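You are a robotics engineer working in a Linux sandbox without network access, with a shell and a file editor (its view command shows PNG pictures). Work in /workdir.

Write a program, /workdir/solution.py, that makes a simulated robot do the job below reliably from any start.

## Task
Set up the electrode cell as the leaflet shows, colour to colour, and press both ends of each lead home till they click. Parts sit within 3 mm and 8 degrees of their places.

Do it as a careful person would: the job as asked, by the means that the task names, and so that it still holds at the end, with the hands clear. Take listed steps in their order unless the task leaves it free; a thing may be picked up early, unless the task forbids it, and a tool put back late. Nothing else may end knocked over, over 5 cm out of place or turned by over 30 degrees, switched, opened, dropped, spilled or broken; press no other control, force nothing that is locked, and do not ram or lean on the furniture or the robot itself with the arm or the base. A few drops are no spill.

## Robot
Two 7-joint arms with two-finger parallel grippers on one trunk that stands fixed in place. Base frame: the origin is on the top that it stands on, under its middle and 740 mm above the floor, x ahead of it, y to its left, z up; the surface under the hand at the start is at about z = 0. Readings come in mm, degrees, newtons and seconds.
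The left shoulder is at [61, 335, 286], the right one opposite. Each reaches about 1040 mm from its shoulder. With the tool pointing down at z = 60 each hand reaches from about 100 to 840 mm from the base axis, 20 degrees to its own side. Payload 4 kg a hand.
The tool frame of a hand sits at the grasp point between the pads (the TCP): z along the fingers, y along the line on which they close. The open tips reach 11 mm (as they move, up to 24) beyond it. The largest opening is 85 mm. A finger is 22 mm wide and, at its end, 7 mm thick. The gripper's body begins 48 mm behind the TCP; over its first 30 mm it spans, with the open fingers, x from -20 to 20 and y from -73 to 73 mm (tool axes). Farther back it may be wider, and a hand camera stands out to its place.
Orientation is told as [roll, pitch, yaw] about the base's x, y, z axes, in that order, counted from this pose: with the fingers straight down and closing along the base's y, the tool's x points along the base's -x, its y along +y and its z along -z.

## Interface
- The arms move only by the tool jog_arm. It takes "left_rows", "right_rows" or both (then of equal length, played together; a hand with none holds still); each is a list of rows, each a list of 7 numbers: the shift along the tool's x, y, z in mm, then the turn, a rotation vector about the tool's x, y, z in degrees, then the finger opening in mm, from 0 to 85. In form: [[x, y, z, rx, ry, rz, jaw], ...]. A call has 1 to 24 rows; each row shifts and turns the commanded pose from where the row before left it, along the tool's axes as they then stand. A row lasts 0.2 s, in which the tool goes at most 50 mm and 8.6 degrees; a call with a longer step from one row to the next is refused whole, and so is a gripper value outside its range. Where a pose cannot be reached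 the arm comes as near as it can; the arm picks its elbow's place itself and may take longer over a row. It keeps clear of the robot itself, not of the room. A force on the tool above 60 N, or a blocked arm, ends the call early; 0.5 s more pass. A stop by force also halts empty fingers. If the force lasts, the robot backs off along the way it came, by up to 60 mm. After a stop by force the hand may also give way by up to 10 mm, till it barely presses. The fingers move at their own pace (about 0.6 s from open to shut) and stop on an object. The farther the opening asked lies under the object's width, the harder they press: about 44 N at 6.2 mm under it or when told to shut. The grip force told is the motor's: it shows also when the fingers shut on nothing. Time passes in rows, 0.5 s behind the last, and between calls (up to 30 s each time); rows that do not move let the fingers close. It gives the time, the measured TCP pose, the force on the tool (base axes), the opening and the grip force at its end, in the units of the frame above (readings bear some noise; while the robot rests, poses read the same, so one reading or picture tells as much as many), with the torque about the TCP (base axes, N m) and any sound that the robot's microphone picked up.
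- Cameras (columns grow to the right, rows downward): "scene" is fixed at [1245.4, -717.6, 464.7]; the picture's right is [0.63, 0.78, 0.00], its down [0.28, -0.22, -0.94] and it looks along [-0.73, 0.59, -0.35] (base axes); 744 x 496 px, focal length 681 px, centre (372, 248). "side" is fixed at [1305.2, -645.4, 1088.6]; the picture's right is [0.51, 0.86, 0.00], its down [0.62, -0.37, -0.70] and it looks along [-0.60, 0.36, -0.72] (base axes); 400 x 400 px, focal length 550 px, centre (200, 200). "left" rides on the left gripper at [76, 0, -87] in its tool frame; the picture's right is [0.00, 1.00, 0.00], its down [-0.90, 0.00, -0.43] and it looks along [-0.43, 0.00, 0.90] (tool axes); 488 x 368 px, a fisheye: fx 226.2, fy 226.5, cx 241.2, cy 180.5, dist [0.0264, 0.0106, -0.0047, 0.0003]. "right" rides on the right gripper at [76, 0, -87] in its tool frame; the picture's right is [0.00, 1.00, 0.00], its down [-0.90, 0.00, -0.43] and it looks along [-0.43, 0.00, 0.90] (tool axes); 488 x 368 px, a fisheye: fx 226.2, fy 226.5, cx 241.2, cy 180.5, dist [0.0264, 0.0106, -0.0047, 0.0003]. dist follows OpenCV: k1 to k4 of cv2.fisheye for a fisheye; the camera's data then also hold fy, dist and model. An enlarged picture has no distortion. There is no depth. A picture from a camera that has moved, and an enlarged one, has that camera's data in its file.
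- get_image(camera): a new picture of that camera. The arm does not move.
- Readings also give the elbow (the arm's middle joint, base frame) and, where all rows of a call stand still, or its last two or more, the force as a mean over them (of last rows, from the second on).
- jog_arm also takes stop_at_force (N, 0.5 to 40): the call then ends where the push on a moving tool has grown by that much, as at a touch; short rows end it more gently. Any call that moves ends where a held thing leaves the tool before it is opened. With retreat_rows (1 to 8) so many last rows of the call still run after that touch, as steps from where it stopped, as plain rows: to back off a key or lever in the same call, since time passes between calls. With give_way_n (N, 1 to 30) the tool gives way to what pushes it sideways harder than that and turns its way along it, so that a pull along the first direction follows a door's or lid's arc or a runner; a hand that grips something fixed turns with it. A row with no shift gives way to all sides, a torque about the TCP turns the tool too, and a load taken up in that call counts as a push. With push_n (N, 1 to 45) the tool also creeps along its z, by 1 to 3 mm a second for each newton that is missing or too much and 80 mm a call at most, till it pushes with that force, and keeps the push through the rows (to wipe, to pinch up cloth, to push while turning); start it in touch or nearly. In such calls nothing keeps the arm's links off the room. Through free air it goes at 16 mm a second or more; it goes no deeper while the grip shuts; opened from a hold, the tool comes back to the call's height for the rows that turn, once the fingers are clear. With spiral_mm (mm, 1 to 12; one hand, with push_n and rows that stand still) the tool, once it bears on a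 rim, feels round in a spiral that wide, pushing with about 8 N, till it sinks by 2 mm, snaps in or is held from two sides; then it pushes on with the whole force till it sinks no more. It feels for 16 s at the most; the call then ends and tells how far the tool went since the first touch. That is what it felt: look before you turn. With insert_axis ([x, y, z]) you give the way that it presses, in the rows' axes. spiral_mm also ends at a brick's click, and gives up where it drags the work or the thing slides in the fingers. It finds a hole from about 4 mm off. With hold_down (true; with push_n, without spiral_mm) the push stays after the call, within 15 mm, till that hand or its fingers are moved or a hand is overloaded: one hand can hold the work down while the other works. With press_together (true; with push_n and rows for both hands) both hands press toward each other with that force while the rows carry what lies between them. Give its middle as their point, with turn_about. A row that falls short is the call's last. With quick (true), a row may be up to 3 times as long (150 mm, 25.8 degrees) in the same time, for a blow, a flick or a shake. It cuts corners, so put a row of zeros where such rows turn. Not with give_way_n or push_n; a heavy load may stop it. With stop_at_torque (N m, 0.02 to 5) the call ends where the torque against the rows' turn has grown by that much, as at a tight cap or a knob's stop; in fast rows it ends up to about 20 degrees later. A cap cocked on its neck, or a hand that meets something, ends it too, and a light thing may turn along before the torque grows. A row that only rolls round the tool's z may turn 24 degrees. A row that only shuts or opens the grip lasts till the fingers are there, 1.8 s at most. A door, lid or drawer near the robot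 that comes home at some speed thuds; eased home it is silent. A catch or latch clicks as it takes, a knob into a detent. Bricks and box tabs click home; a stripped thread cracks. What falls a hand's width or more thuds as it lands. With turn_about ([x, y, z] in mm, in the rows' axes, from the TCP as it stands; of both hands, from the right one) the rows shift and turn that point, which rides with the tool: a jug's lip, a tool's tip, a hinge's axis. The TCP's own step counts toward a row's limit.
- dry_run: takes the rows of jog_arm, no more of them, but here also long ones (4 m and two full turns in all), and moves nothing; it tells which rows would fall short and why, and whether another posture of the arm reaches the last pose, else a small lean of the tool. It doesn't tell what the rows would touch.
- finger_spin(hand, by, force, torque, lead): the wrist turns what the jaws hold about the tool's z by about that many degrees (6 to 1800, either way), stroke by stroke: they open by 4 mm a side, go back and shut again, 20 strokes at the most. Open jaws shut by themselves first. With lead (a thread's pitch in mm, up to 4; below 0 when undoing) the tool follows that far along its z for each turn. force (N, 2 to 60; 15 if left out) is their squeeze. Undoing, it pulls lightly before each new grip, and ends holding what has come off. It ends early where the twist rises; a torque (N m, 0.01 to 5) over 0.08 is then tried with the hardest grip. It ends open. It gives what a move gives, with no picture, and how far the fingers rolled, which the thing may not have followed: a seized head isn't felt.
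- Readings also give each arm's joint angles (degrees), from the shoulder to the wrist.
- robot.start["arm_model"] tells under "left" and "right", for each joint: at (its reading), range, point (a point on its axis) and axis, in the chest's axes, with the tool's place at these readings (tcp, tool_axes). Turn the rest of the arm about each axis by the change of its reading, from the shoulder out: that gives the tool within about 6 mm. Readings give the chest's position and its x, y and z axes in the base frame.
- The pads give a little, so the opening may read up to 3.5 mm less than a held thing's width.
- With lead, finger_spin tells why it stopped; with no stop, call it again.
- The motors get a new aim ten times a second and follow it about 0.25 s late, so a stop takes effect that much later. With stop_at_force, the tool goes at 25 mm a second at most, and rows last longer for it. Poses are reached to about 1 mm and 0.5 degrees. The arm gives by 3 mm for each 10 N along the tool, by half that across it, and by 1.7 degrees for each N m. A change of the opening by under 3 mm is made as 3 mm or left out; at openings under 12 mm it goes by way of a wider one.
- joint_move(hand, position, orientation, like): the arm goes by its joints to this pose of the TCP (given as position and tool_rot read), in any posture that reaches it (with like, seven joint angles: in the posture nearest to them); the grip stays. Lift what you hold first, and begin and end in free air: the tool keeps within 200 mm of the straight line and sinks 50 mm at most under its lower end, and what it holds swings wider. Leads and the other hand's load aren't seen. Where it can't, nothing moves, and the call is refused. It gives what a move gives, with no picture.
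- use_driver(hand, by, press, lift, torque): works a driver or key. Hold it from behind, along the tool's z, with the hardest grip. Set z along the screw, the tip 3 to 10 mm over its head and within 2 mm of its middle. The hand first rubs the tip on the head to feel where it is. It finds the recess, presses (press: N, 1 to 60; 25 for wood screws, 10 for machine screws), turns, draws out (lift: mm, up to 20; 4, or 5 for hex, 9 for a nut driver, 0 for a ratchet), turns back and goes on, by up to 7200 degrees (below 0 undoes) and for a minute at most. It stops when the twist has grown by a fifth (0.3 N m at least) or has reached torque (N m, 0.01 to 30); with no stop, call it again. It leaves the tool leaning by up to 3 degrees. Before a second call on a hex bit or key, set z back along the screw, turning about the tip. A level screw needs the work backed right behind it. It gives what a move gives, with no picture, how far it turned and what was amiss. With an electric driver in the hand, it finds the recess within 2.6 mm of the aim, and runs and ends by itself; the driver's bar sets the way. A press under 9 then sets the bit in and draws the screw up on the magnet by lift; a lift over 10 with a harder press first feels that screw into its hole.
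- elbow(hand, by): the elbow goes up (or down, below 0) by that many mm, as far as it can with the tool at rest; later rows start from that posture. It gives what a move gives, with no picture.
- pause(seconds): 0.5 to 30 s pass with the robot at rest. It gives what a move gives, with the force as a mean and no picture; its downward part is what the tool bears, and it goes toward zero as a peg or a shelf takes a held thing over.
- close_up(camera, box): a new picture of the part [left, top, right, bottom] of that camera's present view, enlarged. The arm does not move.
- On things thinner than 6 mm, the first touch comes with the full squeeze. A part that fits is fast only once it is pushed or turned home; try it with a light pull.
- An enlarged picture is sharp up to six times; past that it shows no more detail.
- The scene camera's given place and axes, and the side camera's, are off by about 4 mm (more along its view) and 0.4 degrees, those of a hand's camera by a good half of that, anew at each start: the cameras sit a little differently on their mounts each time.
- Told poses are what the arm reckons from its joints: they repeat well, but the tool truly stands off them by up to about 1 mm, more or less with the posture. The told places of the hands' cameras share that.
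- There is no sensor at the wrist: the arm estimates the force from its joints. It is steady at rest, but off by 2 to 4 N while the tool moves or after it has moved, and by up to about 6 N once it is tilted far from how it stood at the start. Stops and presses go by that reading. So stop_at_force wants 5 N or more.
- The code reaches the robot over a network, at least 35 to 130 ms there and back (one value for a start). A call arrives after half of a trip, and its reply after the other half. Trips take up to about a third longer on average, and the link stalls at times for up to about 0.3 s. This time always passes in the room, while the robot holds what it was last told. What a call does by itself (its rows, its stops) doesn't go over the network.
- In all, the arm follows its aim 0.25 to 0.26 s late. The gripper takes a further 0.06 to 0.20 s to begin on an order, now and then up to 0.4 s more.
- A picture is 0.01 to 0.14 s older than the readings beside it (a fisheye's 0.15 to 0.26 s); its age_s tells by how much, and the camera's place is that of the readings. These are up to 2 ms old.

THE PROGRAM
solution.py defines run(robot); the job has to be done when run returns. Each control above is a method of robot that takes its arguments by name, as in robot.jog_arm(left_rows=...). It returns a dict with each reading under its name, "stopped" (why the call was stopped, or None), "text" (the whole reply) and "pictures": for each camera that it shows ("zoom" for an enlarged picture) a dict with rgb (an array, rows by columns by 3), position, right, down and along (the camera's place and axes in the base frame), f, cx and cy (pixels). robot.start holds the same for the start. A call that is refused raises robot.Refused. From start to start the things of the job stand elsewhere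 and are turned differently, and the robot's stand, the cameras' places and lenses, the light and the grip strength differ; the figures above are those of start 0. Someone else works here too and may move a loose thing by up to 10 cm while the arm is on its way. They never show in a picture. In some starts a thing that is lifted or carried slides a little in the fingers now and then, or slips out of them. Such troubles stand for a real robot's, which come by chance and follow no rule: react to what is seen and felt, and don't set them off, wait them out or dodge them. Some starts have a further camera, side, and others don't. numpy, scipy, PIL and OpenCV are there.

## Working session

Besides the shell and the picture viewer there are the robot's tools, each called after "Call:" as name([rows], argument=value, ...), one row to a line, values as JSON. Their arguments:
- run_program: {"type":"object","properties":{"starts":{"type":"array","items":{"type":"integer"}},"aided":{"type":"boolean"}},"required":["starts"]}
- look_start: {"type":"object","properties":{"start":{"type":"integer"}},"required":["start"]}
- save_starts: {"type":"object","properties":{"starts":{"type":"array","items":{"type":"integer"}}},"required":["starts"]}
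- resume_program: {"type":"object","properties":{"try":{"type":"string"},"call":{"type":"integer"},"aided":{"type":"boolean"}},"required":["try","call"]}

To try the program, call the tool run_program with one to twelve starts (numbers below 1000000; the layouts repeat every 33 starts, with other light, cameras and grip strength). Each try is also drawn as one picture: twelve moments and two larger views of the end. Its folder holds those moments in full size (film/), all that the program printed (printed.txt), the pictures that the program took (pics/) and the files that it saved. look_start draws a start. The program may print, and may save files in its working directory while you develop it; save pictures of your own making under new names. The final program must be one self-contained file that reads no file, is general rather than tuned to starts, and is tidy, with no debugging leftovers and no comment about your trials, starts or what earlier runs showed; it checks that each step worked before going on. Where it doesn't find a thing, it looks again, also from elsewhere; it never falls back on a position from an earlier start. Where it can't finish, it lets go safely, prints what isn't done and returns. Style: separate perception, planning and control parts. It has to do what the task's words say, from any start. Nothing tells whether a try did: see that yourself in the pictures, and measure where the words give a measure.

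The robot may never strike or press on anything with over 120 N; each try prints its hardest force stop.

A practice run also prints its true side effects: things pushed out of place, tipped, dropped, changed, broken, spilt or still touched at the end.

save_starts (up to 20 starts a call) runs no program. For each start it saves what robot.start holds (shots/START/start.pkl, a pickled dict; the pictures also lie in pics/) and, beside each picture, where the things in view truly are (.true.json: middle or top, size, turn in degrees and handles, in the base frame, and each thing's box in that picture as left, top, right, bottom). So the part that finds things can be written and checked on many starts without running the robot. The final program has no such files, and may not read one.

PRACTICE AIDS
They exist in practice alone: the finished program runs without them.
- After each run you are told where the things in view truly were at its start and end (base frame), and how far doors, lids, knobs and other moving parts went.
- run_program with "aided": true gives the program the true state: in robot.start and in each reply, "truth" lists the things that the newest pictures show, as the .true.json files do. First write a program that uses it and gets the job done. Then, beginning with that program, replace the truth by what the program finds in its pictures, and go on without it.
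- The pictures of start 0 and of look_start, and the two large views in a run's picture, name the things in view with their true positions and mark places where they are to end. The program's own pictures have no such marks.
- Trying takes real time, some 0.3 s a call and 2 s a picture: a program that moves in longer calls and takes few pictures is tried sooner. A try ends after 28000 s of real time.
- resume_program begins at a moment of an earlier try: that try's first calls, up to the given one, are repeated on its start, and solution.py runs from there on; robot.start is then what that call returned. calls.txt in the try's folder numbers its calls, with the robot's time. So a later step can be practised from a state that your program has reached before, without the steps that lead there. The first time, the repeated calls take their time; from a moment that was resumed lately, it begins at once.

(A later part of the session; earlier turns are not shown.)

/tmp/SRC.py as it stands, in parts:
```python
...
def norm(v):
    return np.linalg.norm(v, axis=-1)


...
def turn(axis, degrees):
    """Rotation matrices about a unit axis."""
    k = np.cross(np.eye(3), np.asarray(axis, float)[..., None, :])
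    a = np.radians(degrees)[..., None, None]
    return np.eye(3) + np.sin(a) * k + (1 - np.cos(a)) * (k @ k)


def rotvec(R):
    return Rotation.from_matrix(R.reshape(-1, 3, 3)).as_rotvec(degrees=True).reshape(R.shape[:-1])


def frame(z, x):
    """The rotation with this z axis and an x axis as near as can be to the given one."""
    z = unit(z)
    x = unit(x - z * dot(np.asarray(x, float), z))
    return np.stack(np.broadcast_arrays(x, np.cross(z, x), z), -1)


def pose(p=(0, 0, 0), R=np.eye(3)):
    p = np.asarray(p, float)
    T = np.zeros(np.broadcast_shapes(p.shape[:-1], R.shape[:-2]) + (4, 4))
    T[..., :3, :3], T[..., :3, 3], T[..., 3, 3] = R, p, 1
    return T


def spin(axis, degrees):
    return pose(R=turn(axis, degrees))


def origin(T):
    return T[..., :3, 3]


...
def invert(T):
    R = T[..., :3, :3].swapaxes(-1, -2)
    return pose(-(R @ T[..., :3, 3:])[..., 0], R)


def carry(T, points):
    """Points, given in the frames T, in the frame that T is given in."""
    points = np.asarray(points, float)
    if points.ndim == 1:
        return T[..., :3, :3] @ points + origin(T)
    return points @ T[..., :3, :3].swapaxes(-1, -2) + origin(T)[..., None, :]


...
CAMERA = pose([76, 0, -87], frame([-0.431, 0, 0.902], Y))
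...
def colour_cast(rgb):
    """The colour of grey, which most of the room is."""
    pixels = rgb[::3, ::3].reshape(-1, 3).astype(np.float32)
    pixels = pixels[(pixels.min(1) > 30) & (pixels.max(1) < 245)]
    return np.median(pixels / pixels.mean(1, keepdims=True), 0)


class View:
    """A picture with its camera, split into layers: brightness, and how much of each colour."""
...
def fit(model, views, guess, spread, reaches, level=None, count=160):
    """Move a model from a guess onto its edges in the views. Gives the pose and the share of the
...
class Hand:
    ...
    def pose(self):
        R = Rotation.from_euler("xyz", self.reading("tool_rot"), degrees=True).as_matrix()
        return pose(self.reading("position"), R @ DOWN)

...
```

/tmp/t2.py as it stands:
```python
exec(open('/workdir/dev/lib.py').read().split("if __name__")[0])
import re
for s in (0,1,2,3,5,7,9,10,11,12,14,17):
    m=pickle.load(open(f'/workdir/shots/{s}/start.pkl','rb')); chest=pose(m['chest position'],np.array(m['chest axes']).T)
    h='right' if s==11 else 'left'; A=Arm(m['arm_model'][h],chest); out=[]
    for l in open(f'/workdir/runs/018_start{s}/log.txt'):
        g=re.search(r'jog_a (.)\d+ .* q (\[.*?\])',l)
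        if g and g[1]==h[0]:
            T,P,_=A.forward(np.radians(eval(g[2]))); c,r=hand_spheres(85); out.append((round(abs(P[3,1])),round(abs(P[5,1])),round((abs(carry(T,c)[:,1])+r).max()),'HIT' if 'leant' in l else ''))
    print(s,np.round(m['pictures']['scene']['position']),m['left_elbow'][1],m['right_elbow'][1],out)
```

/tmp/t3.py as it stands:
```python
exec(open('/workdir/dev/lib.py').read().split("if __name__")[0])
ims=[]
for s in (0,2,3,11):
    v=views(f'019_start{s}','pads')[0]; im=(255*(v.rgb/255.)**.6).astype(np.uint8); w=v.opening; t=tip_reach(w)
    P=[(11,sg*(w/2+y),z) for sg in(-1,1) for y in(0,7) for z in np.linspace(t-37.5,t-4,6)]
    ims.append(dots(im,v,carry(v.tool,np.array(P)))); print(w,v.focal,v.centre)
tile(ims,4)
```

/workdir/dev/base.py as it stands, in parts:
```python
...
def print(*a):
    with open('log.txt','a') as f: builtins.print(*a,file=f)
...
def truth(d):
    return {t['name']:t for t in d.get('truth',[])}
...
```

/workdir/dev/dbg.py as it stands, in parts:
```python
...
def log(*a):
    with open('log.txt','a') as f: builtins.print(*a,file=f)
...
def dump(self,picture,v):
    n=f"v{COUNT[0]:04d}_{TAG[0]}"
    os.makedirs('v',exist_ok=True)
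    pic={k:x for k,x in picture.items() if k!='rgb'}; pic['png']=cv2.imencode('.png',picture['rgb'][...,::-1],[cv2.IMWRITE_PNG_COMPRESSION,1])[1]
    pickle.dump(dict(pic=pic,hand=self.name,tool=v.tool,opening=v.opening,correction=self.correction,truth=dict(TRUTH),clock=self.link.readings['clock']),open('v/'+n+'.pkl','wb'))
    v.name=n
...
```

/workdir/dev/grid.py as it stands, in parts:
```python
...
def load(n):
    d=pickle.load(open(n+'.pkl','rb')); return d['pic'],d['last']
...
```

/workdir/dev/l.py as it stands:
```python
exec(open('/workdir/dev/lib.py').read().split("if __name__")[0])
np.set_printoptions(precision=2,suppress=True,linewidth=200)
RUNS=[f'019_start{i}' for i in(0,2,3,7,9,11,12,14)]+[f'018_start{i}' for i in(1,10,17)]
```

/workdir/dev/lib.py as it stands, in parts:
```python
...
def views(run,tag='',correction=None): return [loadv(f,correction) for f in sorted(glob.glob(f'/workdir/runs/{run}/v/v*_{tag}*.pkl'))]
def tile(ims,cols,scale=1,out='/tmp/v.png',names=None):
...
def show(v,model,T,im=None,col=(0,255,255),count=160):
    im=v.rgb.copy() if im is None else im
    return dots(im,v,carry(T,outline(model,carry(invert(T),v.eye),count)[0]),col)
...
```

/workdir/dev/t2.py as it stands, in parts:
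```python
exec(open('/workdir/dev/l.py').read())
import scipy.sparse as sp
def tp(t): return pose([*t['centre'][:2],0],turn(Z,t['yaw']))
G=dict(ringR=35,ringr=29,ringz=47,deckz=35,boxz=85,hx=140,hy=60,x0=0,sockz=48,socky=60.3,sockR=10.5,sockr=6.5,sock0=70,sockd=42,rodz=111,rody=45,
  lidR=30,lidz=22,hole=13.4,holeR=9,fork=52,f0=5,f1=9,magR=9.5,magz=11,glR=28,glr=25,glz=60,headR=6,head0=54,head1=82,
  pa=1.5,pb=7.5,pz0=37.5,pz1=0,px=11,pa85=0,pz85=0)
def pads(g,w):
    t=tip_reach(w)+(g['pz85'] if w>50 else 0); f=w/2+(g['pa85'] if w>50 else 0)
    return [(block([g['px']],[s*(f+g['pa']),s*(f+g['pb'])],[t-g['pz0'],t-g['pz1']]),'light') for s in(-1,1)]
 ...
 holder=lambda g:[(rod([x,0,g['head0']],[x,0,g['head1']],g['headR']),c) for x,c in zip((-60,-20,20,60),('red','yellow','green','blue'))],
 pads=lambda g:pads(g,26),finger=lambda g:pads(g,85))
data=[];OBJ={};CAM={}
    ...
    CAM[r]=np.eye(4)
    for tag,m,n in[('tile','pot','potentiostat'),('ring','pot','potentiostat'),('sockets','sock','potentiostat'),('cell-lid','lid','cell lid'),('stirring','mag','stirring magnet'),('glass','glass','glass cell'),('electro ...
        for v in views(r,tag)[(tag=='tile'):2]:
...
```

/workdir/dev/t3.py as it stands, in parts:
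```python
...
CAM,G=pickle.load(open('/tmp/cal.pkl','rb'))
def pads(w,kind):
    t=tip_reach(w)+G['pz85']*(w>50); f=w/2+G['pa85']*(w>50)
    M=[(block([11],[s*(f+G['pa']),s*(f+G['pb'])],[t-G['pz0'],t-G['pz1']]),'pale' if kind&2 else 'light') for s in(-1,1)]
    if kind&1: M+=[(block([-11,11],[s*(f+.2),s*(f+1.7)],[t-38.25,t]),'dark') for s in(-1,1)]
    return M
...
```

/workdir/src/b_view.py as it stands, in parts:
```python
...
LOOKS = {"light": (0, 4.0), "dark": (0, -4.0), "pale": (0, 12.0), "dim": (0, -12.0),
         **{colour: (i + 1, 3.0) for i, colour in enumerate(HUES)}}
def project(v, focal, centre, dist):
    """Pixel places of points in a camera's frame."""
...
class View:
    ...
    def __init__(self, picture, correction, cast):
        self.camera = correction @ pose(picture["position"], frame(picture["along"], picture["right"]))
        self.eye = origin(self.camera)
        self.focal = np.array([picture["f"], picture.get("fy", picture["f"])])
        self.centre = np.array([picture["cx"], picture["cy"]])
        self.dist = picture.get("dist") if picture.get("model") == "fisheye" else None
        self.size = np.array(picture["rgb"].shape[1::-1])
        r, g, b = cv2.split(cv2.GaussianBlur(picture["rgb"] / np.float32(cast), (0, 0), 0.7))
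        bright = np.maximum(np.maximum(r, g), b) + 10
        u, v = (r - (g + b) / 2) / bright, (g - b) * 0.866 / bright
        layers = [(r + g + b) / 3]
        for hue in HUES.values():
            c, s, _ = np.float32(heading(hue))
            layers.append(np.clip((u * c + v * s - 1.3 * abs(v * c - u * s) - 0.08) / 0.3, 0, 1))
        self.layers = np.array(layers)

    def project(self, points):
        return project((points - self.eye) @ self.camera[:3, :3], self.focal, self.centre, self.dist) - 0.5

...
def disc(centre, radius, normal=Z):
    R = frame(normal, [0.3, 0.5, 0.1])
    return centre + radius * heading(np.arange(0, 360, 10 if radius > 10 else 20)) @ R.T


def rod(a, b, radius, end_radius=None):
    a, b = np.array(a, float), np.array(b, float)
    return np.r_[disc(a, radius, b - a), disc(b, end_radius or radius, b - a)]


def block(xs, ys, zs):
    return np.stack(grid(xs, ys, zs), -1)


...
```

View /tmp/v.png

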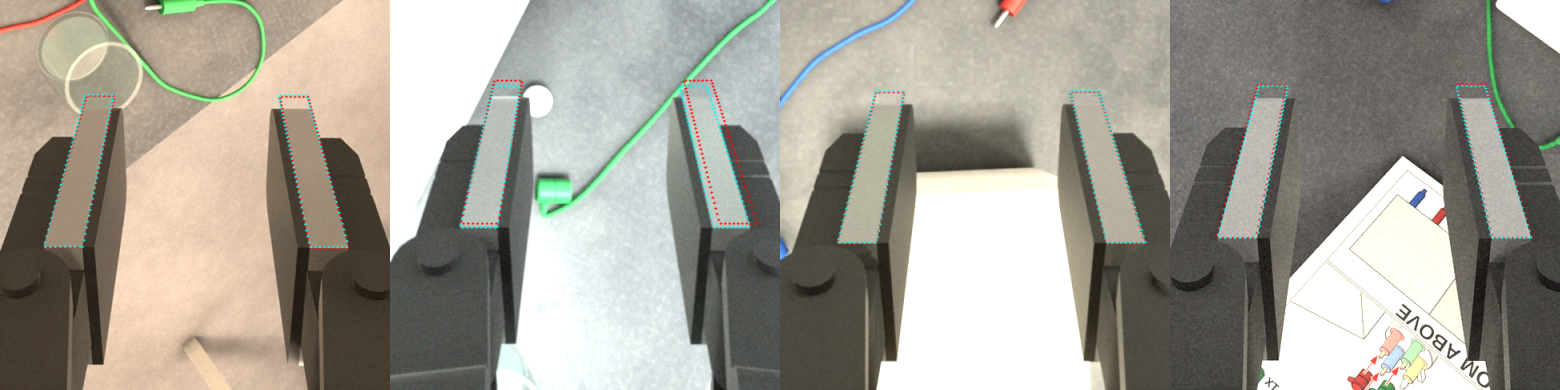

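```bash
cd /workdir; cat > dev/t4.py <<'E'
exec(open('/workdir/dev/t3.py').read().split('D={')[0])
G['pz1']=4
for r in RUNS:
  print(r,end=' ')
  for tag in('pads','finger'):
    V=views(r,tag); T=V[0].tool@CAMERA; M=[(carry(invert(CAMERA),c),l) for c,l in pads(V[0].opening,0)]
    T2,s=fit(M,V,T,[2,2,2,.15,.15,.15],[5,4,3,2,1.5,1,.6,.4,.3]); c=invert(T2)@T
    print(V[0].opening,origin(c),round(s,2),carry(c,[0,30,200])-carry(CAM[r],[0,30,200]),end=' | ')
  print(origin(CAM[r]))
E
python3 dev/t4.py
```

```text
019_start0 26.4 [-0.07 -1.81  0.14] 0.72 [ 0.44  0.14 -1.19] | 85.2 [-0.04 -1.57  1.12] 0.75 [ 0.54  0.41 -0.22] | [ 0.25 -1.25  1.23]
019_start2 25.7 [-1.61 -0.44 -2.28] 0.69 [ 0.59 -1.1  -1.27] | 85.3 [-1.81 -0.16 -1.43] 0.71 [ 0.39 -0.85 -0.42] | [-1.97  0.22 -0.94]
019_start3 26.5 [-1.1   0.02  1.13] 0.73 [ 0.2  -0.11 -1.19] | 85.3 [-1.09  0.3   1.95] 0.76 [ 0.25  0.18 -0.36] | [-0.77  0.41  2.27]
019_start7 26.4 [1.28 1.97 1.59] 0.66 [ 0.1  -0.62 -0.76] | 85.1 [1.27 2.11 2.41] 0.73 [ 0.1  -0.43  0.06] | [1.32 2.01 2.43]
019_start9 26.5 [-0.21  0.54  0.84] 0.77 [ 0.47 -0.62 -0.68] | 85.2 [-0.22  0.66  1.41] 0.78 [ 0.49 -0.47 -0.12] | [0.15 0.46 1.63]
019_start11 26.9 [ 1.79 -1.27 -3.34] 0.72 [ 0.21 -0.55 -2.19] | 85.3 [ 1.86 -0.99 -1.8 ] 0.76 [ 0.3  -0.27 -0.65] | [ 1.57 -0.6  -1.16]
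019_start12 26.3 [ 1.15  0.51 -2.29] 0.73 [ 0.15  0.02 -0.85] | 85.1 [ 0.99  0.69 -2.01] 0.77 [ 0.    0.2  -0.57] | [ 1.06  0.46 -1.44]
019_start14 26.0 [-0.65  0.74  3.79] 0.91 [-0.11 -0.23 -0.81] | 85.2 [-0.65  2.56  1.15] 0.66 [-0.04  1.72 -3.47] | [-0.65  1.03  4.6 ]
018_start1 25.6 [-0.87  2.77 -0.12] 0.77 [-0.99  4.15  1.35] | 85.2 [-1.02  3.07  0.71] 0.77 [-1.08  4.49  2.17] | [ 0.27 -2.05 -1.37]
018_start10 26.4 [-1.99  0.68  0.51] 0.6 [-4.73  1.37  2.14] | 85.2 [-2.03  1.31  1.02] 0.64 [-4.78  2.04  2.64] | [ 2.55 -0.18 -1.7 ]
018_start17 26.5 [ 0.93 -2.74 -1.65] 0.56 [ 2.22 -4.01 -0.77] | 85.3 [ 0.98 -2.26 -1.14] 0.61 [ 2.26 -3.48 -0.27] | [-1.13  1.66 -0.94]
```

```bash
cd /workdir; sed -i "s/^G=dict(ringR=35,ringr=29,ringz=47/RUNS=RUNS[:8]\nG=dict(ringR=34,ringr=28.5,ringz=46/; s/pz1=0,/pz1=4,/; s/def pads(g,w):/def pads(g,w=0):/; s/t=tip_reach(w)+(g\['pz85'\] if w>50 else 0); f=w\/2+(g\['pa85'\] if w>50 else 0)/t=tip_reach(w); f=w\/2/; s/pads(g,85))/pads(g,85.2))/; s/('pads','pads',None),//" dev/t2.py; python3 dev/t2.py; cat > dev/t4.py <<'E'
exec(open('/workdir/dev/t3.py').read().split('D={')[0])
for r in RUNS[:8]:
  print(r,end=' ')
  for tag in('finger',):
    V=views(r,tag); T=V[0].tool@CAMERA; M=[(carry(invert(CAMERA),c),l) for c,l in pads(85.2,0)]
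    res=[fit(M,V,T@pose([0,y,z]),[3,3,3,.15,.15,.15],[4,3,2,1.5,1,.6,.4,.3]) for y in(-3,0,3) for z in(-3,3)]
    T2,s=max(res,key=lambda a:a[1]); c=invert(T2)@T
    print(V[0].opening,origin(c),np.array([a[1] for a in res]),carry(c,[0,30,120])-carry(CAM[r],[0,30,120]),carry(c,[0,30,200])-carry(CAM[r],[0,30,200]))
E
python3 dev/t4.py
```

```text
{'pot': [0.67, 0.37], 'sock': [0.53, 0.47], 'lid': [0.58, 0.34], 'mag': [0.71, 0.18], 'glass': [0.56, 0.24], 'holder': [0.69, 0.26], 'finger': [0.66, 0.09]}
{'ringR': 34.26, 'ringr': 28.57, 'ringz': 45.91, 'deckz': 35.0, 'boxz': 83.47, 'hx': 139.38, 'hy': 59.68, 'x0': -0.12, 'sockz': 47.77, 'socky': 60.49, 'sockR': 11.26, 'sockr': 6.5, 'sock0': 69.71, 'sockd': 42.06, 'rodz': 111.03, 'rody': 44.97, 'lidR': 30.03, 'lidz': 22.0, 'hole': 13.46, 'holeR': 9.04, 'fork': 52.69, 'f0': 4.73, 'f1': 9.42, 'magR': 9.55, 'magz': 11.0, 'glR': 27.99, 'glr': 24.93, 'glz': 60.0, 'headR': 5.9, 'head0': 53.85, 'head1': 82.0, 'pa': 1.61, 'pb': 6.64, 'pz0': 38.09, 'pz1': 3.94, 'px': 11.0, 'pa85': 0.0, 'pz85': 0.0}
019_start0 [ 0.08 -1.59  1.11] [ 0.15 -0.26 -0.25] [[0.2, -0.3], [-0.4, -0.0], [0.1, 0.2], [-0.1, 0.1], [0.5, 0.0]]
019_start2 [-2.82  1.03 -0.52] [0.02 0.05 0.11] [[-0.7, 0.7], [0.3, 0.0], [-0.5, 0.1], [0.4, 0.4], [0.2, -0.1]]
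019_start3 [-0.77  0.14  2.13] [ 0.03 -0.18  0.05] [[0.0, 0.1], [0.0, -0.1], [0.2, -0.4], [-0.4, 0.2], [0.3, -0.1]]
019_start7 [1.33 1.81 2.18] [-0.23 -0.07 -0.05] [[0.4, -0.7], [-0.1, -0.3], [-0.2, 0.2], [-0.0, 0.2], [0.2, -0.7]]
019_start9 [0.09 0.27 1.39] [-0.25 -0.24 -0.04] [[-0.5, 0.0], [0.0, 0.2], [-0.5, -0.2], [0.1, 0.2], [-0.1, -0.1]]
019_start11 [ 0.76  0.01 -0.71] [ 0.21  0.13 -0.07] [[-0.6, 0.2], [0.5, -0.3], [0.3, 0.5], [1.1, -0.4], [-0.2, 0.2]]
019_start12 [ 0.91  0.19 -1.58] [-0.07  0.04  0.01] [[0.1, -0.0], [0.2, -0.0], [-0.0, 0.0], [0.2, 0.1], [-0.2, -0.7]]
019_start14 [-0.67  0.86  4.41] [-0.01  0.   -0.  ] [[0.1, -0.1], [0.3, -0.6], [-0.4, 0.6], [-0.1, 0.4], [0.4, 0.2]]
019_start0 85.2 [-0.04 -1.72  1.09] [0.3  0.56 0.74 0.59 0.74 0.74] [ 0.22  0.19 -0.09] [ 0.54  0.41 -0.09]
019_start2 85.3 [-1.84 -0.21 -1.41] [0.39 0.72 0.71 0.72 0.6  0.72] [ 0.86 -1.24 -0.89] [ 0.72 -1.24 -0.89]
019_start3 85.3 [-1.11  0.17  2.07] [0.76 0.55 0.76 0.58 0.76 0.25] [ 0.02  0.13 -0.09] [ 0.24  0.19 -0.09]
019_start7 85.1 [1.29 1.99 2.28] [0.73 0.52 0.73 0.43 0.61 0.27] [ 0.04 -0.24  0.21] [ 0.1  -0.52  0.21]
019_start9 85.2 [-0.22  0.53  1.42] [0.78 0.58 0.78 0.78 0.68 0.78] [ 0.16 -0.23  0.15] [ 0.5  -0.56  0.16]
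019_start11 85.3 [ 1.89 -1.08 -1.74] [0.25 0.2  0.25 0.76 0.63 0.76] [ 0.84 -0.67 -1.13] [ 0.66 -0.39 -1.13]
019_start12 85.1 [ 1.    0.57 -2.22] [0.21 0.77 0.64 0.77 0.63 0.77] [ 0.02  0.26 -0.61] [-0.02  0.17 -0.61]
019_start14 85.2 [-0.67  0.86  4.51] [0.88 0.58 0.88 0.61 0.88 0.25] [-0.04 -0.01  0.11] [-0.08 -0.02  0.11]
```

```bash
cd /workdir; cat >> src/b_view.py <<'E'


def best_fit(model, views, guesses, spread, reach, level=None):
    """The best fit from several guesses, whose outlines may be up to the reach off."""
    finest = max(min(norm(origin(guesses[0]) - view.eye) / view.focal[0] for view in views) * 2, 0.4)
    reaches = np.geomspace(reach, finest, 8)
    if len(guesses) > 3:
        rough = [fit(model, views, T, spread, reaches[:3], level, 80) for T in guesses]
        guesses = [guesses[i] for i in np.argsort([-share for _, share in rough])[:max(3, len(guesses) // 6)]]
    return max((fit(model, views, T, spread, reaches, level) for T in guesses), key=lambda found: found[1])


def spots(view, look, height, radius, inner, area):
    """Places at this height that look like a disc or a ring, as (strength, place)."""
    cell = min(max(radius / 6, norm(view.eye) / 1e9, view.eye[2] / view.focal[0]), max(2.0, (radius - inner) / 6))
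    xs, ys = (np.arange(low, high, cell) for low, high in area)
    places = np.stack(np.broadcast_arrays(xs[:, None], ys, height), -1)
    layer, gain = LOOKS[look]
    x, y = np.moveaxis(np.float32(view.project(places)), -1, 0)
    values = cv2.remap(view.layers[layer], x, y, cv2.INTER_LINEAR, borderMode=cv2.BORDER_REPLICATE)
    count = int((1.4 * radius + 4) / cell)
    r = np.hypot(*np.ogrid[-count:count + 1, -count:count + 1]) * cell
    inside = (r < radius) & (r >= inner)
    kernel = inside / inside.sum()
    if layer == 0:
        around = (abs(r - (radius + inner) / 2) < 1.5 * (radius - inner)) if inner else r < count * cell
        kernel -= (around & ~inside) / (around & ~inside).sum()
        values = np.log(values + 15) * np.sign(gain)
        if inner:                                         # a thin line counts the same however strong
            values = np.tanh(abs(gain) * (values - cv2.medianBlur(values, 5)))
    strength = cv2.filter2D(values, -1, np.float32(kernel))
    strength *= (x > 0) & (y > 0) & (x < view.size[0]) & (y < view.size[1])
    peaks = (strength == ndimage.maximum_filter(strength, 2 * int((radius + 8) / cell) + 1)) & (strength > 0.1)
    return list(zip(strength[peaks], places[peaks]))
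E
cat > src/c_things.py <<'E'


# ---- The things of the job, each in a frame of its own ----

LEADS = ("blue", "red", "green")
HOLES = {"yellow": (-13.4, 13.4), "blue": (13.4, 13.4), "green": (-13.4, -13.4), "red": (13.4, -13.4)}
SOCKETS = {"green": 28.0, "red": 70.0, "blue": 112.0}
RACK = {"red": -60.0, "yellow": -20.0, "green": 20.0, "blue": 60.0}
RING = np.array([-75.0, 0, 35])         # the middle of the ring's floor on the potentiostat
TABLE = ((-60.0, 1100.0), (-420.0, 420.0))


def box(xs, ys, zs):
    low, high = np.array([xs, ys, zs], float).T
    return pose((low + high) / 2), (high - low) / 2, False


def post(a, b, radius):
    a, b = np.array(a, float), np.array(b, float)
    return pose((a + b) / 2, frame(b - a, [0.3, 0.5, 0.1])), np.array([radius, radius, norm(b - a) / 2]), True


class Kind:
    """A kind of thing: its model, its solids, and a round mark on it by which it is spotted."""

    def __init__(self, model, solids, mark, look, radius, inner=0, turns=1, reach=6.0, spread=(4, 4, 1, 0.3, 0.3, 15)):
        self.model, self.solids, self.mark = model, solids, np.array(mark, float)
        self.look, self.radius, self.inner = look, radius, inner
        self.turns, self.reach, self.spread = turns, reach, spread

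    def guesses(self, place):
        return pose(place, turn(Z, np.arange(self.turns) * 360 / self.turns)) @ pose(-self.mark)


def electrode(colour):
    """Its origin is under the tip as it stands in the rack."""
    pin = (rod([0, 0, 82], [0, 0, 94], 2.7), "light") if colour == "yellow" else (rod([0, 0, 82], [0, 0, 92], 1.7), "yellow")
    return Kind([(rod([0, 0, 54], [0, 0, 82], 5.9), colour), pin], [post([0, 0, 10], [0, 0, 82], 6), post([0, 0, 82], [0, 0, 94], 2.5)],
                [0, 0, 72], colour, 5, spread=(4, 4, 1.5, 1, 1, 0.01))


def connector(colour):
    """Its x points out of the open end, its y along the tail."""
    model = [(rod([-10.5, 0, 0], [10.5, 0, 0], 7.5), colour), (rod([-6, 7, 0], [-6, 14.5, 0], 2.9, 2.1), colour)]
    return Kind(model, [post([-10.5, 0, 0], [10.5, 0, 0], 7.5)], [0, 0, 0], colour, 5, turns=8, spread=(4, 4, 2, 40, 8, 25))


def plug(colour):
    """Its x points along the pin."""
    model = [(rod([-14, 0, 0], [14, 0, 0], 6), colour), (rod([-14, 0, 0], [-23, 0, 0], 3.6, 2.3), colour),
             (rod([14, 0, 0], [27.5, 0, 0], 1.7), "light")]
    return Kind(model, [post([-14, 0, 0], [14, 0, 0], 6)], [0, 0, 0], colour, 5, turns=8, spread=(6, 4, 2, 0.01, 8, 25))


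KINDS = {
    "potentiostat": Kind(
        [(rod(RING, RING + 11 * Z, 34.3), "dark"), (disc(RING + 11 * Z, 28.5), "pale"),
         (block([-139.4, 30], [-59.7, 59.7], [35]), "light"), (block([0, 139.4], [-59.7, 59.7], [83.5]), "light")],
        [box([-140, 140], [-60, 60], [0, 35]), box([0, 140], [-60.5, 60], [0, 84]), post(RING, RING + 11 * Z, 34.5),
         post([-75, 45, 35], [-75, 45, 111], 4)],
        RING + 11 * Z, "dark", 34.3, 28.5, turns=24, reach=20, spread=(6, 6, 0.3, 0.05, 0.05, 10)),
    "leaflet": Kind(
        [(np.array([[x, y, z] for x in (-210, 210) for y, z in ((-96, 2), (36, 264))], float), "light")],
        [(pose([0, -30, 132], turn(X, -26.7)), np.array([214, 9, 152]), False), box([-214, 214], [20, 100], [0, 268])],
        [0, -30, 132], "light", 90, turns=18, reach=70, spread=(60, 60, 2, 0.3, 0.3, 15)),
    "holder": Kind(
        [(rod([x, 0, 54], [x, 0, 82], 5.9), colour) for colour, x in RACK.items()],
        [box([-89, 89], [-36, 36], [0, 10]), box([-89, 89], [-24, 24], [0, 55])],
        [RACK["yellow"], 0, 72], "yellow", 5, turns=30, reach=10, spread=(5, 5, 1, 0.1, 0.1, 8)),
    "glass": Kind(
        [(disc([0, 0, 60], 28), "pale"), (disc([0, 0, 60], 25), "dim")], [post([0, 0, 0], [0, 0, 60], 28)],
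        [0, 0, 60], "pale", 28.3, 24.7, reach=4, spread=(4, 4, 1, 0.3, 0.3, 0.01)),
    "magnet": Kind(
        [(rod([0, 0, 0], [0, 0, 11], 9.5), "light")], [post([0, 0, 0], [0, 0, 11], 9.5)],
        [0, 0, 8], "light", 10, spread=(4, 4, 1, 0.3, 0.3, 0.01)),
    "lid": Kind(
        [(rod([0, 0, 8], [0, 0, 22], 30), "light"), *((block([4.7 * s, 9.4 * s], [28, 52.7], [14, 22]), "light") for s in (-1, 1)),
         *((disc([x, y, 22], 9), colour) for colour, (x, y) in HOLES.items())],
        [post([0, 0, 0], [0, 0, 22], 30), box([-10, 10], [25, 53], [8, 22])],
        [0, 0, 20], "light", 30, turns=12, reach=8),
    **{f"{colour} electrode": electrode(colour) for colour in HOLES},
    **{f"{colour} connector": connector(colour) for colour in LEADS},
    **{f"{colour} plug": plug(colour) for colour in LEADS},
}


def search(kind, views, area=TABLE, floor=0.0, hidden=lambda eye, place: False, most=5):
    """Where in the views a kind of thing may be: (pose, share of its outline seen), best first."""
    found, marks = [], []
    for view in views:
        marks += [(strength, place, view) for strength, place
                  in spots(view, kind.look, floor + kind.mark[2], kind.radius, kind.inner, area)]
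    for _, place, view in sorted(marks, key=lambda mark: -mark[0]):
        if len(found) < most and not hidden(view.eye, place):
            found.append(best_fit(kind.model, [view], kind.guesses(place), kind.spread, kind.reach, Z))
    return sorted(found, key=lambda one: -one[1])
E
cat > dev/t5.py <<'E'
exec(open('/workdir/dev/l.py').read())
def tp(t): return pose([*t['centre'][:2],0],turn(Z,t['yaw']))
NAME={'holder':'electrode holder','glass':'glass cell','magnet':'stirring magnet','lid':'cell lid'}
allruns=sorted(r.split('/')[-2] for r in glob.glob('runs/01[89]_start*/v'))
allruns=[r for r in allruns if r[:3]=='019' or r.replace('018','019') not in allruns]
for r in allruns:
    V=views(r,'tile'); W=views(r,'wide'); tr=V[0].truth
    for v in V+W: tr.update(v.truth)
    print(r,len(V),end=' ')
    for n in sys.argv[1:]:
        t=time.time(); F=search(KINDS[n],W if n=='leaflet' else V); t=time.time()-t
        G=tp(tr[NAME.get(n,n)])@pose([0,-12*(n=='lid'),0])
        ok=[norm((origin(T)-origin(G))[:2])<(25 if n=='leaflet' else 8) for T,_ in F]
        D=invert(G)@F[0][0]
        print(f'| {n[:3]}',' '.join(f"{s:.2f}{'*' if o else ''}" for (T,s),o in zip(F,ok)),origin(D).round(0),round(rotvec(D[:3,:3])[2]),f'{t:.1f}s',end=' ')
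    print()
E
python3 dev/t5.py potentiostat leaflet holder; python3 dev/t5.py glass magnet lid
```

```text
018_start1 6 018_start1 6 Traceback (most recent call last):
  File "/workdir/dev/t5.py", line 11, in <module>
    t=time.time(); F=search(KINDS[n],W if n=='leaflet' else V); t=time.time()-t
                     ~~~~~~^^^^^^^^^^^^^^^^^^^^^^^^^^^^^^^^^^^
  File "/tmp/SRC.py", line 411, in search
    in spots(view, kind.look, floor + kind.mark[2], kind.radius, kind.inner, area)]
       ~~~~~^^^^^^^^^^^^^^^^^^^^^^^^^^^^^^^^^^^^^^^^^^^^^^^^^^^^^^^^^^^^^^^^^^^^^^
  File "/tmp/SRC.py", line 315, in spots
    values = np.tanh(abs(gain) * (values - cv2.medianBlur(values, 5)))
                                           ~~~~~~~~~~~~~~^^^^^^^^^^^
cv2.error: OpenCV(4.12.0) /io/opencv/modules/imgproc/src/median_blur.simd.hpp:887: error: (-210:Unsupported format or combination of formats)  in function 'medianBlur'

Traceback (most recent call last):
  File "/workdir/dev/t5.py", line 11, in <module>
    t=time.time(); F=search(KINDS[n],W if n=='leaflet' else V); t=time.time()-t
                     ~~~~~~^^^^^^^^^^^^^^^^^^^^^^^^^^^^^^^^^^^
  File "/tmp/SRC.py", line 411, in search
    in spots(view, kind.look, floor + kind.mark[2], kind.radius, kind.inner, area)]
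       ~~~~~^^^^^^^^^^^^^^^^^^^^^^^^^^^^^^^^^^^^^^^^^^^^^^^^^^^^^^^^^^^^^^^^^^^^^^
  File "/tmp/SRC.py", line 315, in spots
    values = np.tanh(abs(gain) * (values - cv2.medianBlur(values, 5)))
                                           ~~~~~~~~~~~~~~^^^^^^^^^^^
cv2.error: OpenCV(4.12.0) /io/opencv/modules/imgproc/src/median_blur.simd.hpp:887: error: (-210:Unsupported format or combination of formats)  in function 'medianBlur'
```

```bash
cd /workdir; cat > dev/ed.py <<'E'
def sub(f,a,b,n=1):
    f='/workdir/'+f; s=open(f).read(); assert s.count(a)>=1,(f,a); assert n==0 or s.count(a)==n,(f,a,s.count(a)); open(f,'w').write(s.replace(a,b))
def between(f,a,b,new):
    f='/workdir/'+f; s=open(f).read(); i=s.index(a); j=s.index(b,i+1) if b else len(s); open(f,'w').write(s[:i]+new+s[j:])
E
python3 - <<'E'
exec(open('/workdir/dev/ed.py').read())
between('src/b_view.py','def spots(',None,'''def spots(view, look, height, radius, inner, area):
    """Places at this height that look like a disc or a ring, as (strength, place)."""
    cell = max(1.5, (radius - inner) / 6)
    xs, ys = (np.arange(low, high, cell) for low, high in area)
    places = np.stack(np.broadcast_arrays(xs[:, None], ys, height), -1)
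    layer, gain = LOOKS[look]
    x, y = np.moveaxis(np.float32(view.project(places)), -1, 0)
    values = cv2.remap(view.layers[layer], x, y, cv2.INTER_LINEAR, borderMode=cv2.BORDER_REPLICATE)
    count = int((1.4 * radius + 4) / cell)
    r = np.hypot(*np.ogrid[-count:count + 1, -count:count + 1]) * cell
    inside = (r < radius) & (r >= inner)
    kernel = inside / inside.sum()
    if layer == 0:
        around = ~inside & (r < count * cell) & (r > inner / 1.4)
        kernel -= around / around.sum()
        values = np.log(values + 15) * np.float32(np.sign(gain))
        if inner:
            values = np.tanh(abs(gain) * ndimage.white_tophat(values, int(2.5 * (radius - inner) / cell)))
    strength = cv2.filter2D(values, -1, np.float32(kernel))
    strength *= (x > 0) & (y > 0) & (x < view.size[0]) & (y < view.size[1])
    peaks = (strength == ndimage.maximum_filter(strength, 2 * int((radius + 8) / cell) + 1)) & (strength > 0.1)
    return list(zip(strength[peaks], places[peaks]))
''')
sub('src/b_view.py','picture["rgb"] / np.float32(cast)','picture["rgb"].astype(np.float32) / np.float32(cast)')
sub('dev/t5.py',"V=views(r,'tile'); W=views(r,'wide');","V=views(r,'tile')[:3]; W=views(r,'wide')[:3];")
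E
python3 dev/t5.py potentiostat leaflet holder; python3 dev/t5.py glass magnet lid
```

```text
018_start1 3 | pot 0.21 0.20 0.20 0.19 0.19 [117. 286.   0.] -167 1.5s | lea 0.58* 0.26 0.21 0.21 0.20 [ 9. 18. -0.] 0 0.7s | hol 0.86* 0.08 0.08 0.04 0.00 [-3. -2.  0.] 1 1.6s 
018_start10 3 | pot 0.40* 0.21 0.17 0.16 0.16 [-2.  3.  0.] 0 1.4s | lea 0.29 0.27 0.24 0.20 0.18 [313. -30.   0.] 22 0.7s | hol 0.08 0.07 0.07 0.07 0.04 [147. 429.   0.] -150 1.7s 
018_start17 3 | pot 0.19 0.18 0.18 0.16 0.14 [335. 343.  -0.] -12 1.5s | lea 0.52 0.31 0.24 0.18 0.16 [-83.  23.  -0.] 0 0.7s | hol 0.74* 0.07 0.07 0.07 0.05 [ 1.  1. -0.] -1 1.7s 
019_start0 3 | pot 0.81* 0.76* 0.26 0.24 0.23 [ 2. -1.  0.] 0 1.4s | lea 0.33 0.28 0.22 0.19 0.17 [-106.   96.    0.] 180 0.8s | hol 0.79* 0.17 0.16 0.12 0.01 [3. 2. 0.] 0 1.6s 
019_start11 3 | pot 0.81* 0.61* 0.25 0.20 0.16 [-4.  2.  0.] 0 1.4s | lea 0.34 0.33 0.31 0.28 0.19 [293. 196.   0.] 179 0.6s | hol 0.84* 0.84* 0.84* 0.57* 0.13 [-3. -2.  0.] 0 0.9s 
019_start12 3 | pot 0.88* 0.76* 0.28 0.10 0.09 [-2.  0. -0.] 0 1.1s | lea 0.31 0.23 0.21 0.19 0.18 [568. -92.  -0.] 169 0.6s | hol 0.83* 0.11 0.10 0.01 [-1. -3.  0.] 0 0.8s 
019_start14 3 | pot 0.77* 0.54* 0.30 0.24 0.24 [ 1. -2.  0.] 0 0.8s | lea 0.34* 0.27 0.25 0.20* 0.16 [ 3. 18.  0.] 156 0.4s | hol 0.84* 0.80* 0.13 0.12 0.08 [ 2. -4.  0.] 0 1.0s 
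019_start2 3 | pot 0.78* 0.20 0.20 0.16 0.15 [3. 1. 0.] 0 0.8s | lea 0.31 0.28 0.22 0.19 0.14 [ -4. 100.  -0.] 180 0.4s | hol 0.70* 0.69* 0.28 0.18 0.10 [-1.  3.  0.] 0 1.0s 
019_start3 3 | pot 0.78* 0.75* 0.27 0.26 0.25 [-0. -2.  0.] 0 0.8s | lea 0.29 0.26 0.25 0.22 0.16 [-15.  24.  -0.] 124 0.4s | hol 0.71* 0.12 0.11 0.09 0.04 [ 1. -2.  0.] 1 1.0s 
019_start7 3 | pot 0.82* 0.73* 0.28 0.28 0.21 [-5. -2.  0.] 0 0.9s | lea 0.40 0.29 0.27 0.18 0.17 [-126.  111.    0.] -89 0.4s | hol 0.78* 0.21 0.15 0.11 0.05 [-2. -4.  0.] 0 1.0s 
019_start9 3 | pot 0.86* 0.66* 0.24 0.15 0.15 [0. 3. 0.] 0 0.9s | lea 0.29 0.26 0.25 0.23 0.21 [150. -95.   0.] -154 0.4s | hol 0.84* 0.31* 0.22 0.08 [-2.  1.  0.] 0 0.8s 
018_start1 3 | gla 0.44 0.36 0.32 0.31 0.23 [-335.  323.    0.] -9 0.3s | mag 0.53 0.45 0.42 0.42 0.29 [552.  39.   0.] -145 0.2s | lid 0.13 0.11 0.08 0.08 0.08 [-296.   79.   -0.] -165 0.7s 
018_start10 3 | gla 0.38 0.33 0.31 0.26 0.22 [-443.  652.    0.] -32 0.3s | mag 0.77 0.74* 0.67 0.60* 0.58 [172. 337.  -0.] 16 0.2s | lid 0.20 0.18 0.16 0.11 0.09 [196. 309.  -0.] -73 0.5s 
018_start17 3 | gla 0.40 0.29 0.22 0.21 0.20 [-535. -110.    0.] 44 0.3s | mag 0.42 0.40 0.38 0.29 0.18 [  32. -296.    0.] 173 0.2s | lid 0.23 0.12 0.10 0.10 0.09 [286. 147.   0.] -68 0.5s 
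019_start0 3 | gla 0.89* 0.86* 0.66 0.65 0.50 [-0.  3.  0.] -177 0.3s | mag 0.87* 0.73* 0.39 0.35 0.30 [-2.  2. -0.] 155 0.3s | lid 0.68* 0.42* 0.13 0.13 0.10 [-3.  1. -0.] -1 0.9s 
019_start11 3 | gla 0.84* 0.77* 0.61 0.60 0.39 [ 4. -1.  0.] -50 0.4s | mag 0.99* 0.45 0.34 0.30 0.25 [-1.  4. -0.] 122 0.3s | lid 0.70* 0.61* 0.11 0.10 0.10 [3. 3. 0.] 2 0.6s 
019_start12 3 | gla 0.94* 0.73* 0.64 0.63 0.40 [ 1.  1. -0.] 162 0.3s | mag 0.69* 0.62* 0.57 0.42 0.35 [ 2.  0. -0.] -145 0.2s | lid 0.77* 0.40* 0.14 0.13 0.10 [ 1.  1. -0.] -1 0.5s 
019_start14 3 | gla 0.96* 0.83* 0.68 0.58 0.37 [-4. -3.  0.] -33 0.4s | mag 0.72* 0.46 0.46 0.39 0.32 [-2.  4. -0.] -172 0.2s | lid 0.92* 0.15 0.15 0.12 0.09 [-1.  4. -0.] 0 0.9s 
019_start2 3 | gla 0.74* 0.72* 0.65 0.56 0.42 [ 0. -2. -0.] -97 0.4s | mag 0.83* 0.63* 0.43 0.29 0.26 [ 3. -0. -0.] 69 0.3s | lid 0.77* 0.73* 0.13 0.12 0.12 [ 0. -2. -0.] 1 0.8s 
019_start3 3 | gla 0.95* 0.77* 0.64 0.63 0.26 [2. 4. 0.] 109 0.4s | mag 0.83* 0.62* 0.45 0.44 0.30 [-0.  4. -0.] 149 0.2s | lid 0.63* 0.42* 0.13 0.12 0.10 [3. 3. 0.] -1 0.9s 
019_start7 3 | gla 0.92* 0.72* 0.68 0.63 0.38 [0. 6. 0.] -107 0.4s | mag 0.85* 0.71* 0.42 0.38 0.26 [ 3. -1. -0.] -139 0.2s | lid 0.88* 0.73* 0.14 0.14 0.12 [-6. -0.  0.] -1 0.9s 
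019_start9 3 | gla 0.94* 0.70 0.40 0.29 0.25 [-2. -3.  0.] 172 0.4s | mag 0.71* 0.59* 0.48 0.41 0.33 [-2. -1. -0.] 68 0.3s | lid 0.88* 0.51* 0.15 0.14 0.13 [-1.  3.  0.] 1 0.9s 
```

```bash
cd /workdir; sed -i "s/\[:3\]; W=views(r,'wide')\[:3\]/[-3:]; W=views(r,'wide')[-3:]/" dev/t5.py; cat > dev/t6.py <<'E'
exec(open('/workdir/dev/l.py').read())
def tp(t): return pose([*t['centre'][:2],0],turn(Z,t['yaw']))
ims=[]
for i in(0,2,3,7):
    r=f'019_start{i}'; W=views(r,'wide'); st=pickle.load(open(f'shots/{i}/start.pkl','rb')); p=st['pictures']['scene']
    v=View(p,np.eye(4),colour_cast(p['rgb'])); v.rgb=p['rgb']; G=tp(W[-1].truth['leaflet'])
    for w in W[:2]: ims.append(show(w,KINDS['leaflet'].model,G))
    ims.append(cv2.resize(show(v,KINDS['leaflet'].model,G),(552,368))[:,32:520])
tile(ims,3,.9)
E
python3 dev/t6.py
```

```text
(no output)
```

View /tmp/v.png

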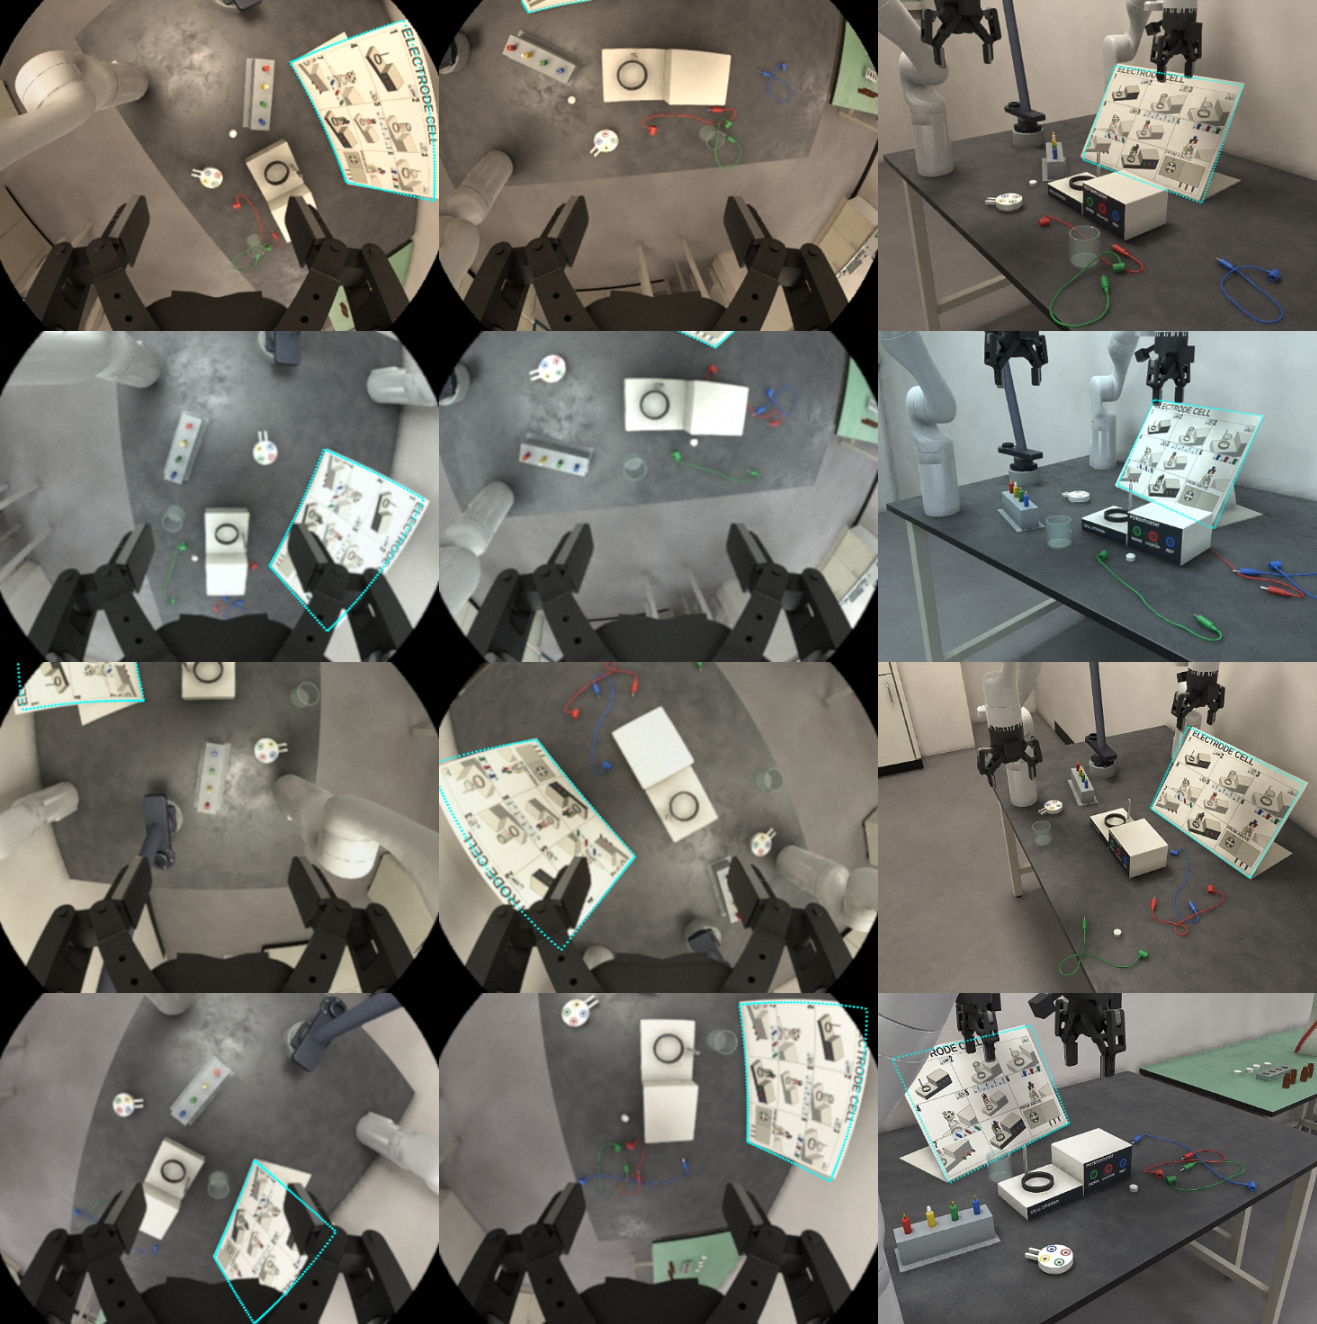

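```bash
cd /workdir; cat > dev/t6.py <<'E'
exec(open('/workdir/dev/l.py').read())
CAM,_=pickle.load(open('/tmp/cal.pkl','rb')); CORR.update({r:CAMERA@c@invert(CAMERA) for r,c in CAM.items()})
def tp(t): return pose([*t['centre'][:2],0],turn(Z,t['yaw']))
D=[]
for r in RUNS[:8]:
    W=views(r,'wide')+views(r,'tile'); D.append((W,tp(W[2].truth['leaflet'])))
for yb,yt,zt in[(-96,36,264),(-96,46,264),(-96,52,263),(-96,58,263),(-96,64,263),(-96,72,263)]:
    M=[(np.array([[x, y, z] for x in (-210, 210) for y, z in ((yb, 2), (yt, zt))], float), "light")]
    R=[(fit(M,W,G,[3,3,.1,.01,.01,1],[10,6,4]),G) for W,G in D]
    print(yt,np.mean([s for (T,s),G in R]).round(3),np.mean([origin(invert(G)@T) for (T,s),G in R],0))
E
python3 dev/t6.py; cat > dev/t7.py <<'E'
exec(open('/workdir/dev/l.py').read())
CAM,_=pickle.load(open('/tmp/cal.pkl','rb')); CORR.update({r:CAMERA@c@invert(CAMERA) for r,c in CAM.items()})
ims=[];names=[];OUT=[]
for r in RUNS:
    print(r,end=' ')
    V=views(r,'tile')[-3:]
    for c in LEADS:
      for e in sys.argv[1:]:
        n=f'{c} {e}'; K=KINDS[n]; C=views(r,f'{c}-{e}')
        if not C: continue
        tr=np.array(C[0].truth[n]['centre']); F=search(K,V,floor=7)
        print('|',n[0],' '.join(f"{s:.2f}{'*'*bool(norm(origin(T)-tr)<10)}" for T,s in F[:3]),end=' ')
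        t=time.time(); area=[(tr[0]-20,tr[0]+20),(tr[1]-20,tr[1]+20)]
        p=max(spots(C[0],c,7,5,0,area),key=lambda a:a[0])[1]
        G=K.guesses(p)
        if e=='connector': G=np.concatenate([G@spin(X,a) for a in(0,60,120,180)])
        T,s=best_fit(K.model,C,G,K.spread,K.reach,Z); print(f'>{s:.2f} z{T[2,3]:.1f} {time.time()-t:.1f}s',end=' '); OUT.append((r,n,T))
        v=C[-1]; im=show(v,K.model,T); u=v.project(origin(T)).astype(int); ims.append(np.pad(im,((130,130),(130,130),(0,0)))[u[1]:u[1]+260,u[0]:u[0]+260]); names.append(f'{r[9:]} {s:.2f}')
    print()
tile(ims,7,.8,names=names); pickle.dump(OUT,open(f'/tmp/{e}.pkl','wb'))
E
python3 dev/t7.py connector
```

```text
36 0.62 [-0.8   0.47  0.  ]
46 0.653 [-0.72  0.41  0.  ]
52 0.675 [-0.3  0.4  0. ]
58 0.69 [0.23 0.35 0.  ]
64 0.638 [0.23 0.36 0.  ]
72 0.592 [0.37 0.35 0.  ]
019_start0 | b 0.66 0.66 0.66 >0.59 z6.3 0.6s | r 0.62* 0.61* 0.61* >0.52 z6.1 0.5s | g 0.82* 0.68 0.68* >0.73 z8.2 0.6s 
019_start2 | b 0.68 0.68 0.68 >0.26 z8.8 0.6s | r 0.59* 0.59* 0.56* >0.51 z9.0 0.6s | g 0.53* 0.53* 0.53* >0.38 z7.5 0.5s 
019_start3 | b 0.64* 0.64* 0.63* >0.27 z7.5 0.5s | r 0.61 0.61 0.60 >0.21 z6.6 0.5s | g 0.75* 0.67 0.65 >0.54 z7.4 0.5s 
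019_start7 | b 0.64 0.63 0.62 >0.22 z7.4 0.5s | r 0.58* 0.57* 0.57* >0.52 z7.0 0.6s | g 0.70* 0.68* 0.67* >0.62 z7.4 0.6s 
019_start9 | b 0.78* 0.78* 0.78* >0.52 z6.7 0.3s | r 0.68* 0.68* 0.68* >0.24 z6.3 0.3s | g 0.65* 0.65* 0.64* >0.35 z7.4 0.3s 
019_start11 | b 0.49 0.49 0.49 >0.54 z8.4 0.3s | r 0.45 0.43 0.43 >0.72 z9.2 0.3s | g 0.72* 0.72* 0.72* >0.69 z6.5 0.3s 
019_start12 | b 0.63 0.63 0.63 >0.70 z6.5 0.5s | r 0.59* 0.59* 0.58* >0.27 z6.4 0.3s | g 0.79* 0.78* 0.77* >0.58 z6.7 0.3s 
019_start14 | b 0.65* 0.65* 0.63* >0.34 z7.6 0.4s | r 0.75* 0.74* 0.73* >0.46 z7.8 0.3s | g 0.73* 0.72* 0.72* >0.62 z6.3 0.4s 
018_start1 | b 0.70* 0.70* 0.70* >0.20 z5.9 0.3s | r 0.61 0.61 0.60 >0.36 z7.5 0.4s | g 0.71* 0.70* 0.70* >0.44 z8.6 0.4s 
018_start10 | b 0.64* 0.63* 0.62* >0.42 z9.3 0.5s | r 0.55 0.55 0.54 >0.18 z7.4 0.3s | g 0.75* 0.63 0.45 >0.38 z6.7 0.3s 
018_start17 | b 0.64* 0.60* 0.59* >0.19 z7.3 0.3s | r 0.53* 0.53* 0.52* >0.55 z6.3 0.3s | g 0.65* 0.63* 0.60 >0.40 z5.0 0.3s 
```

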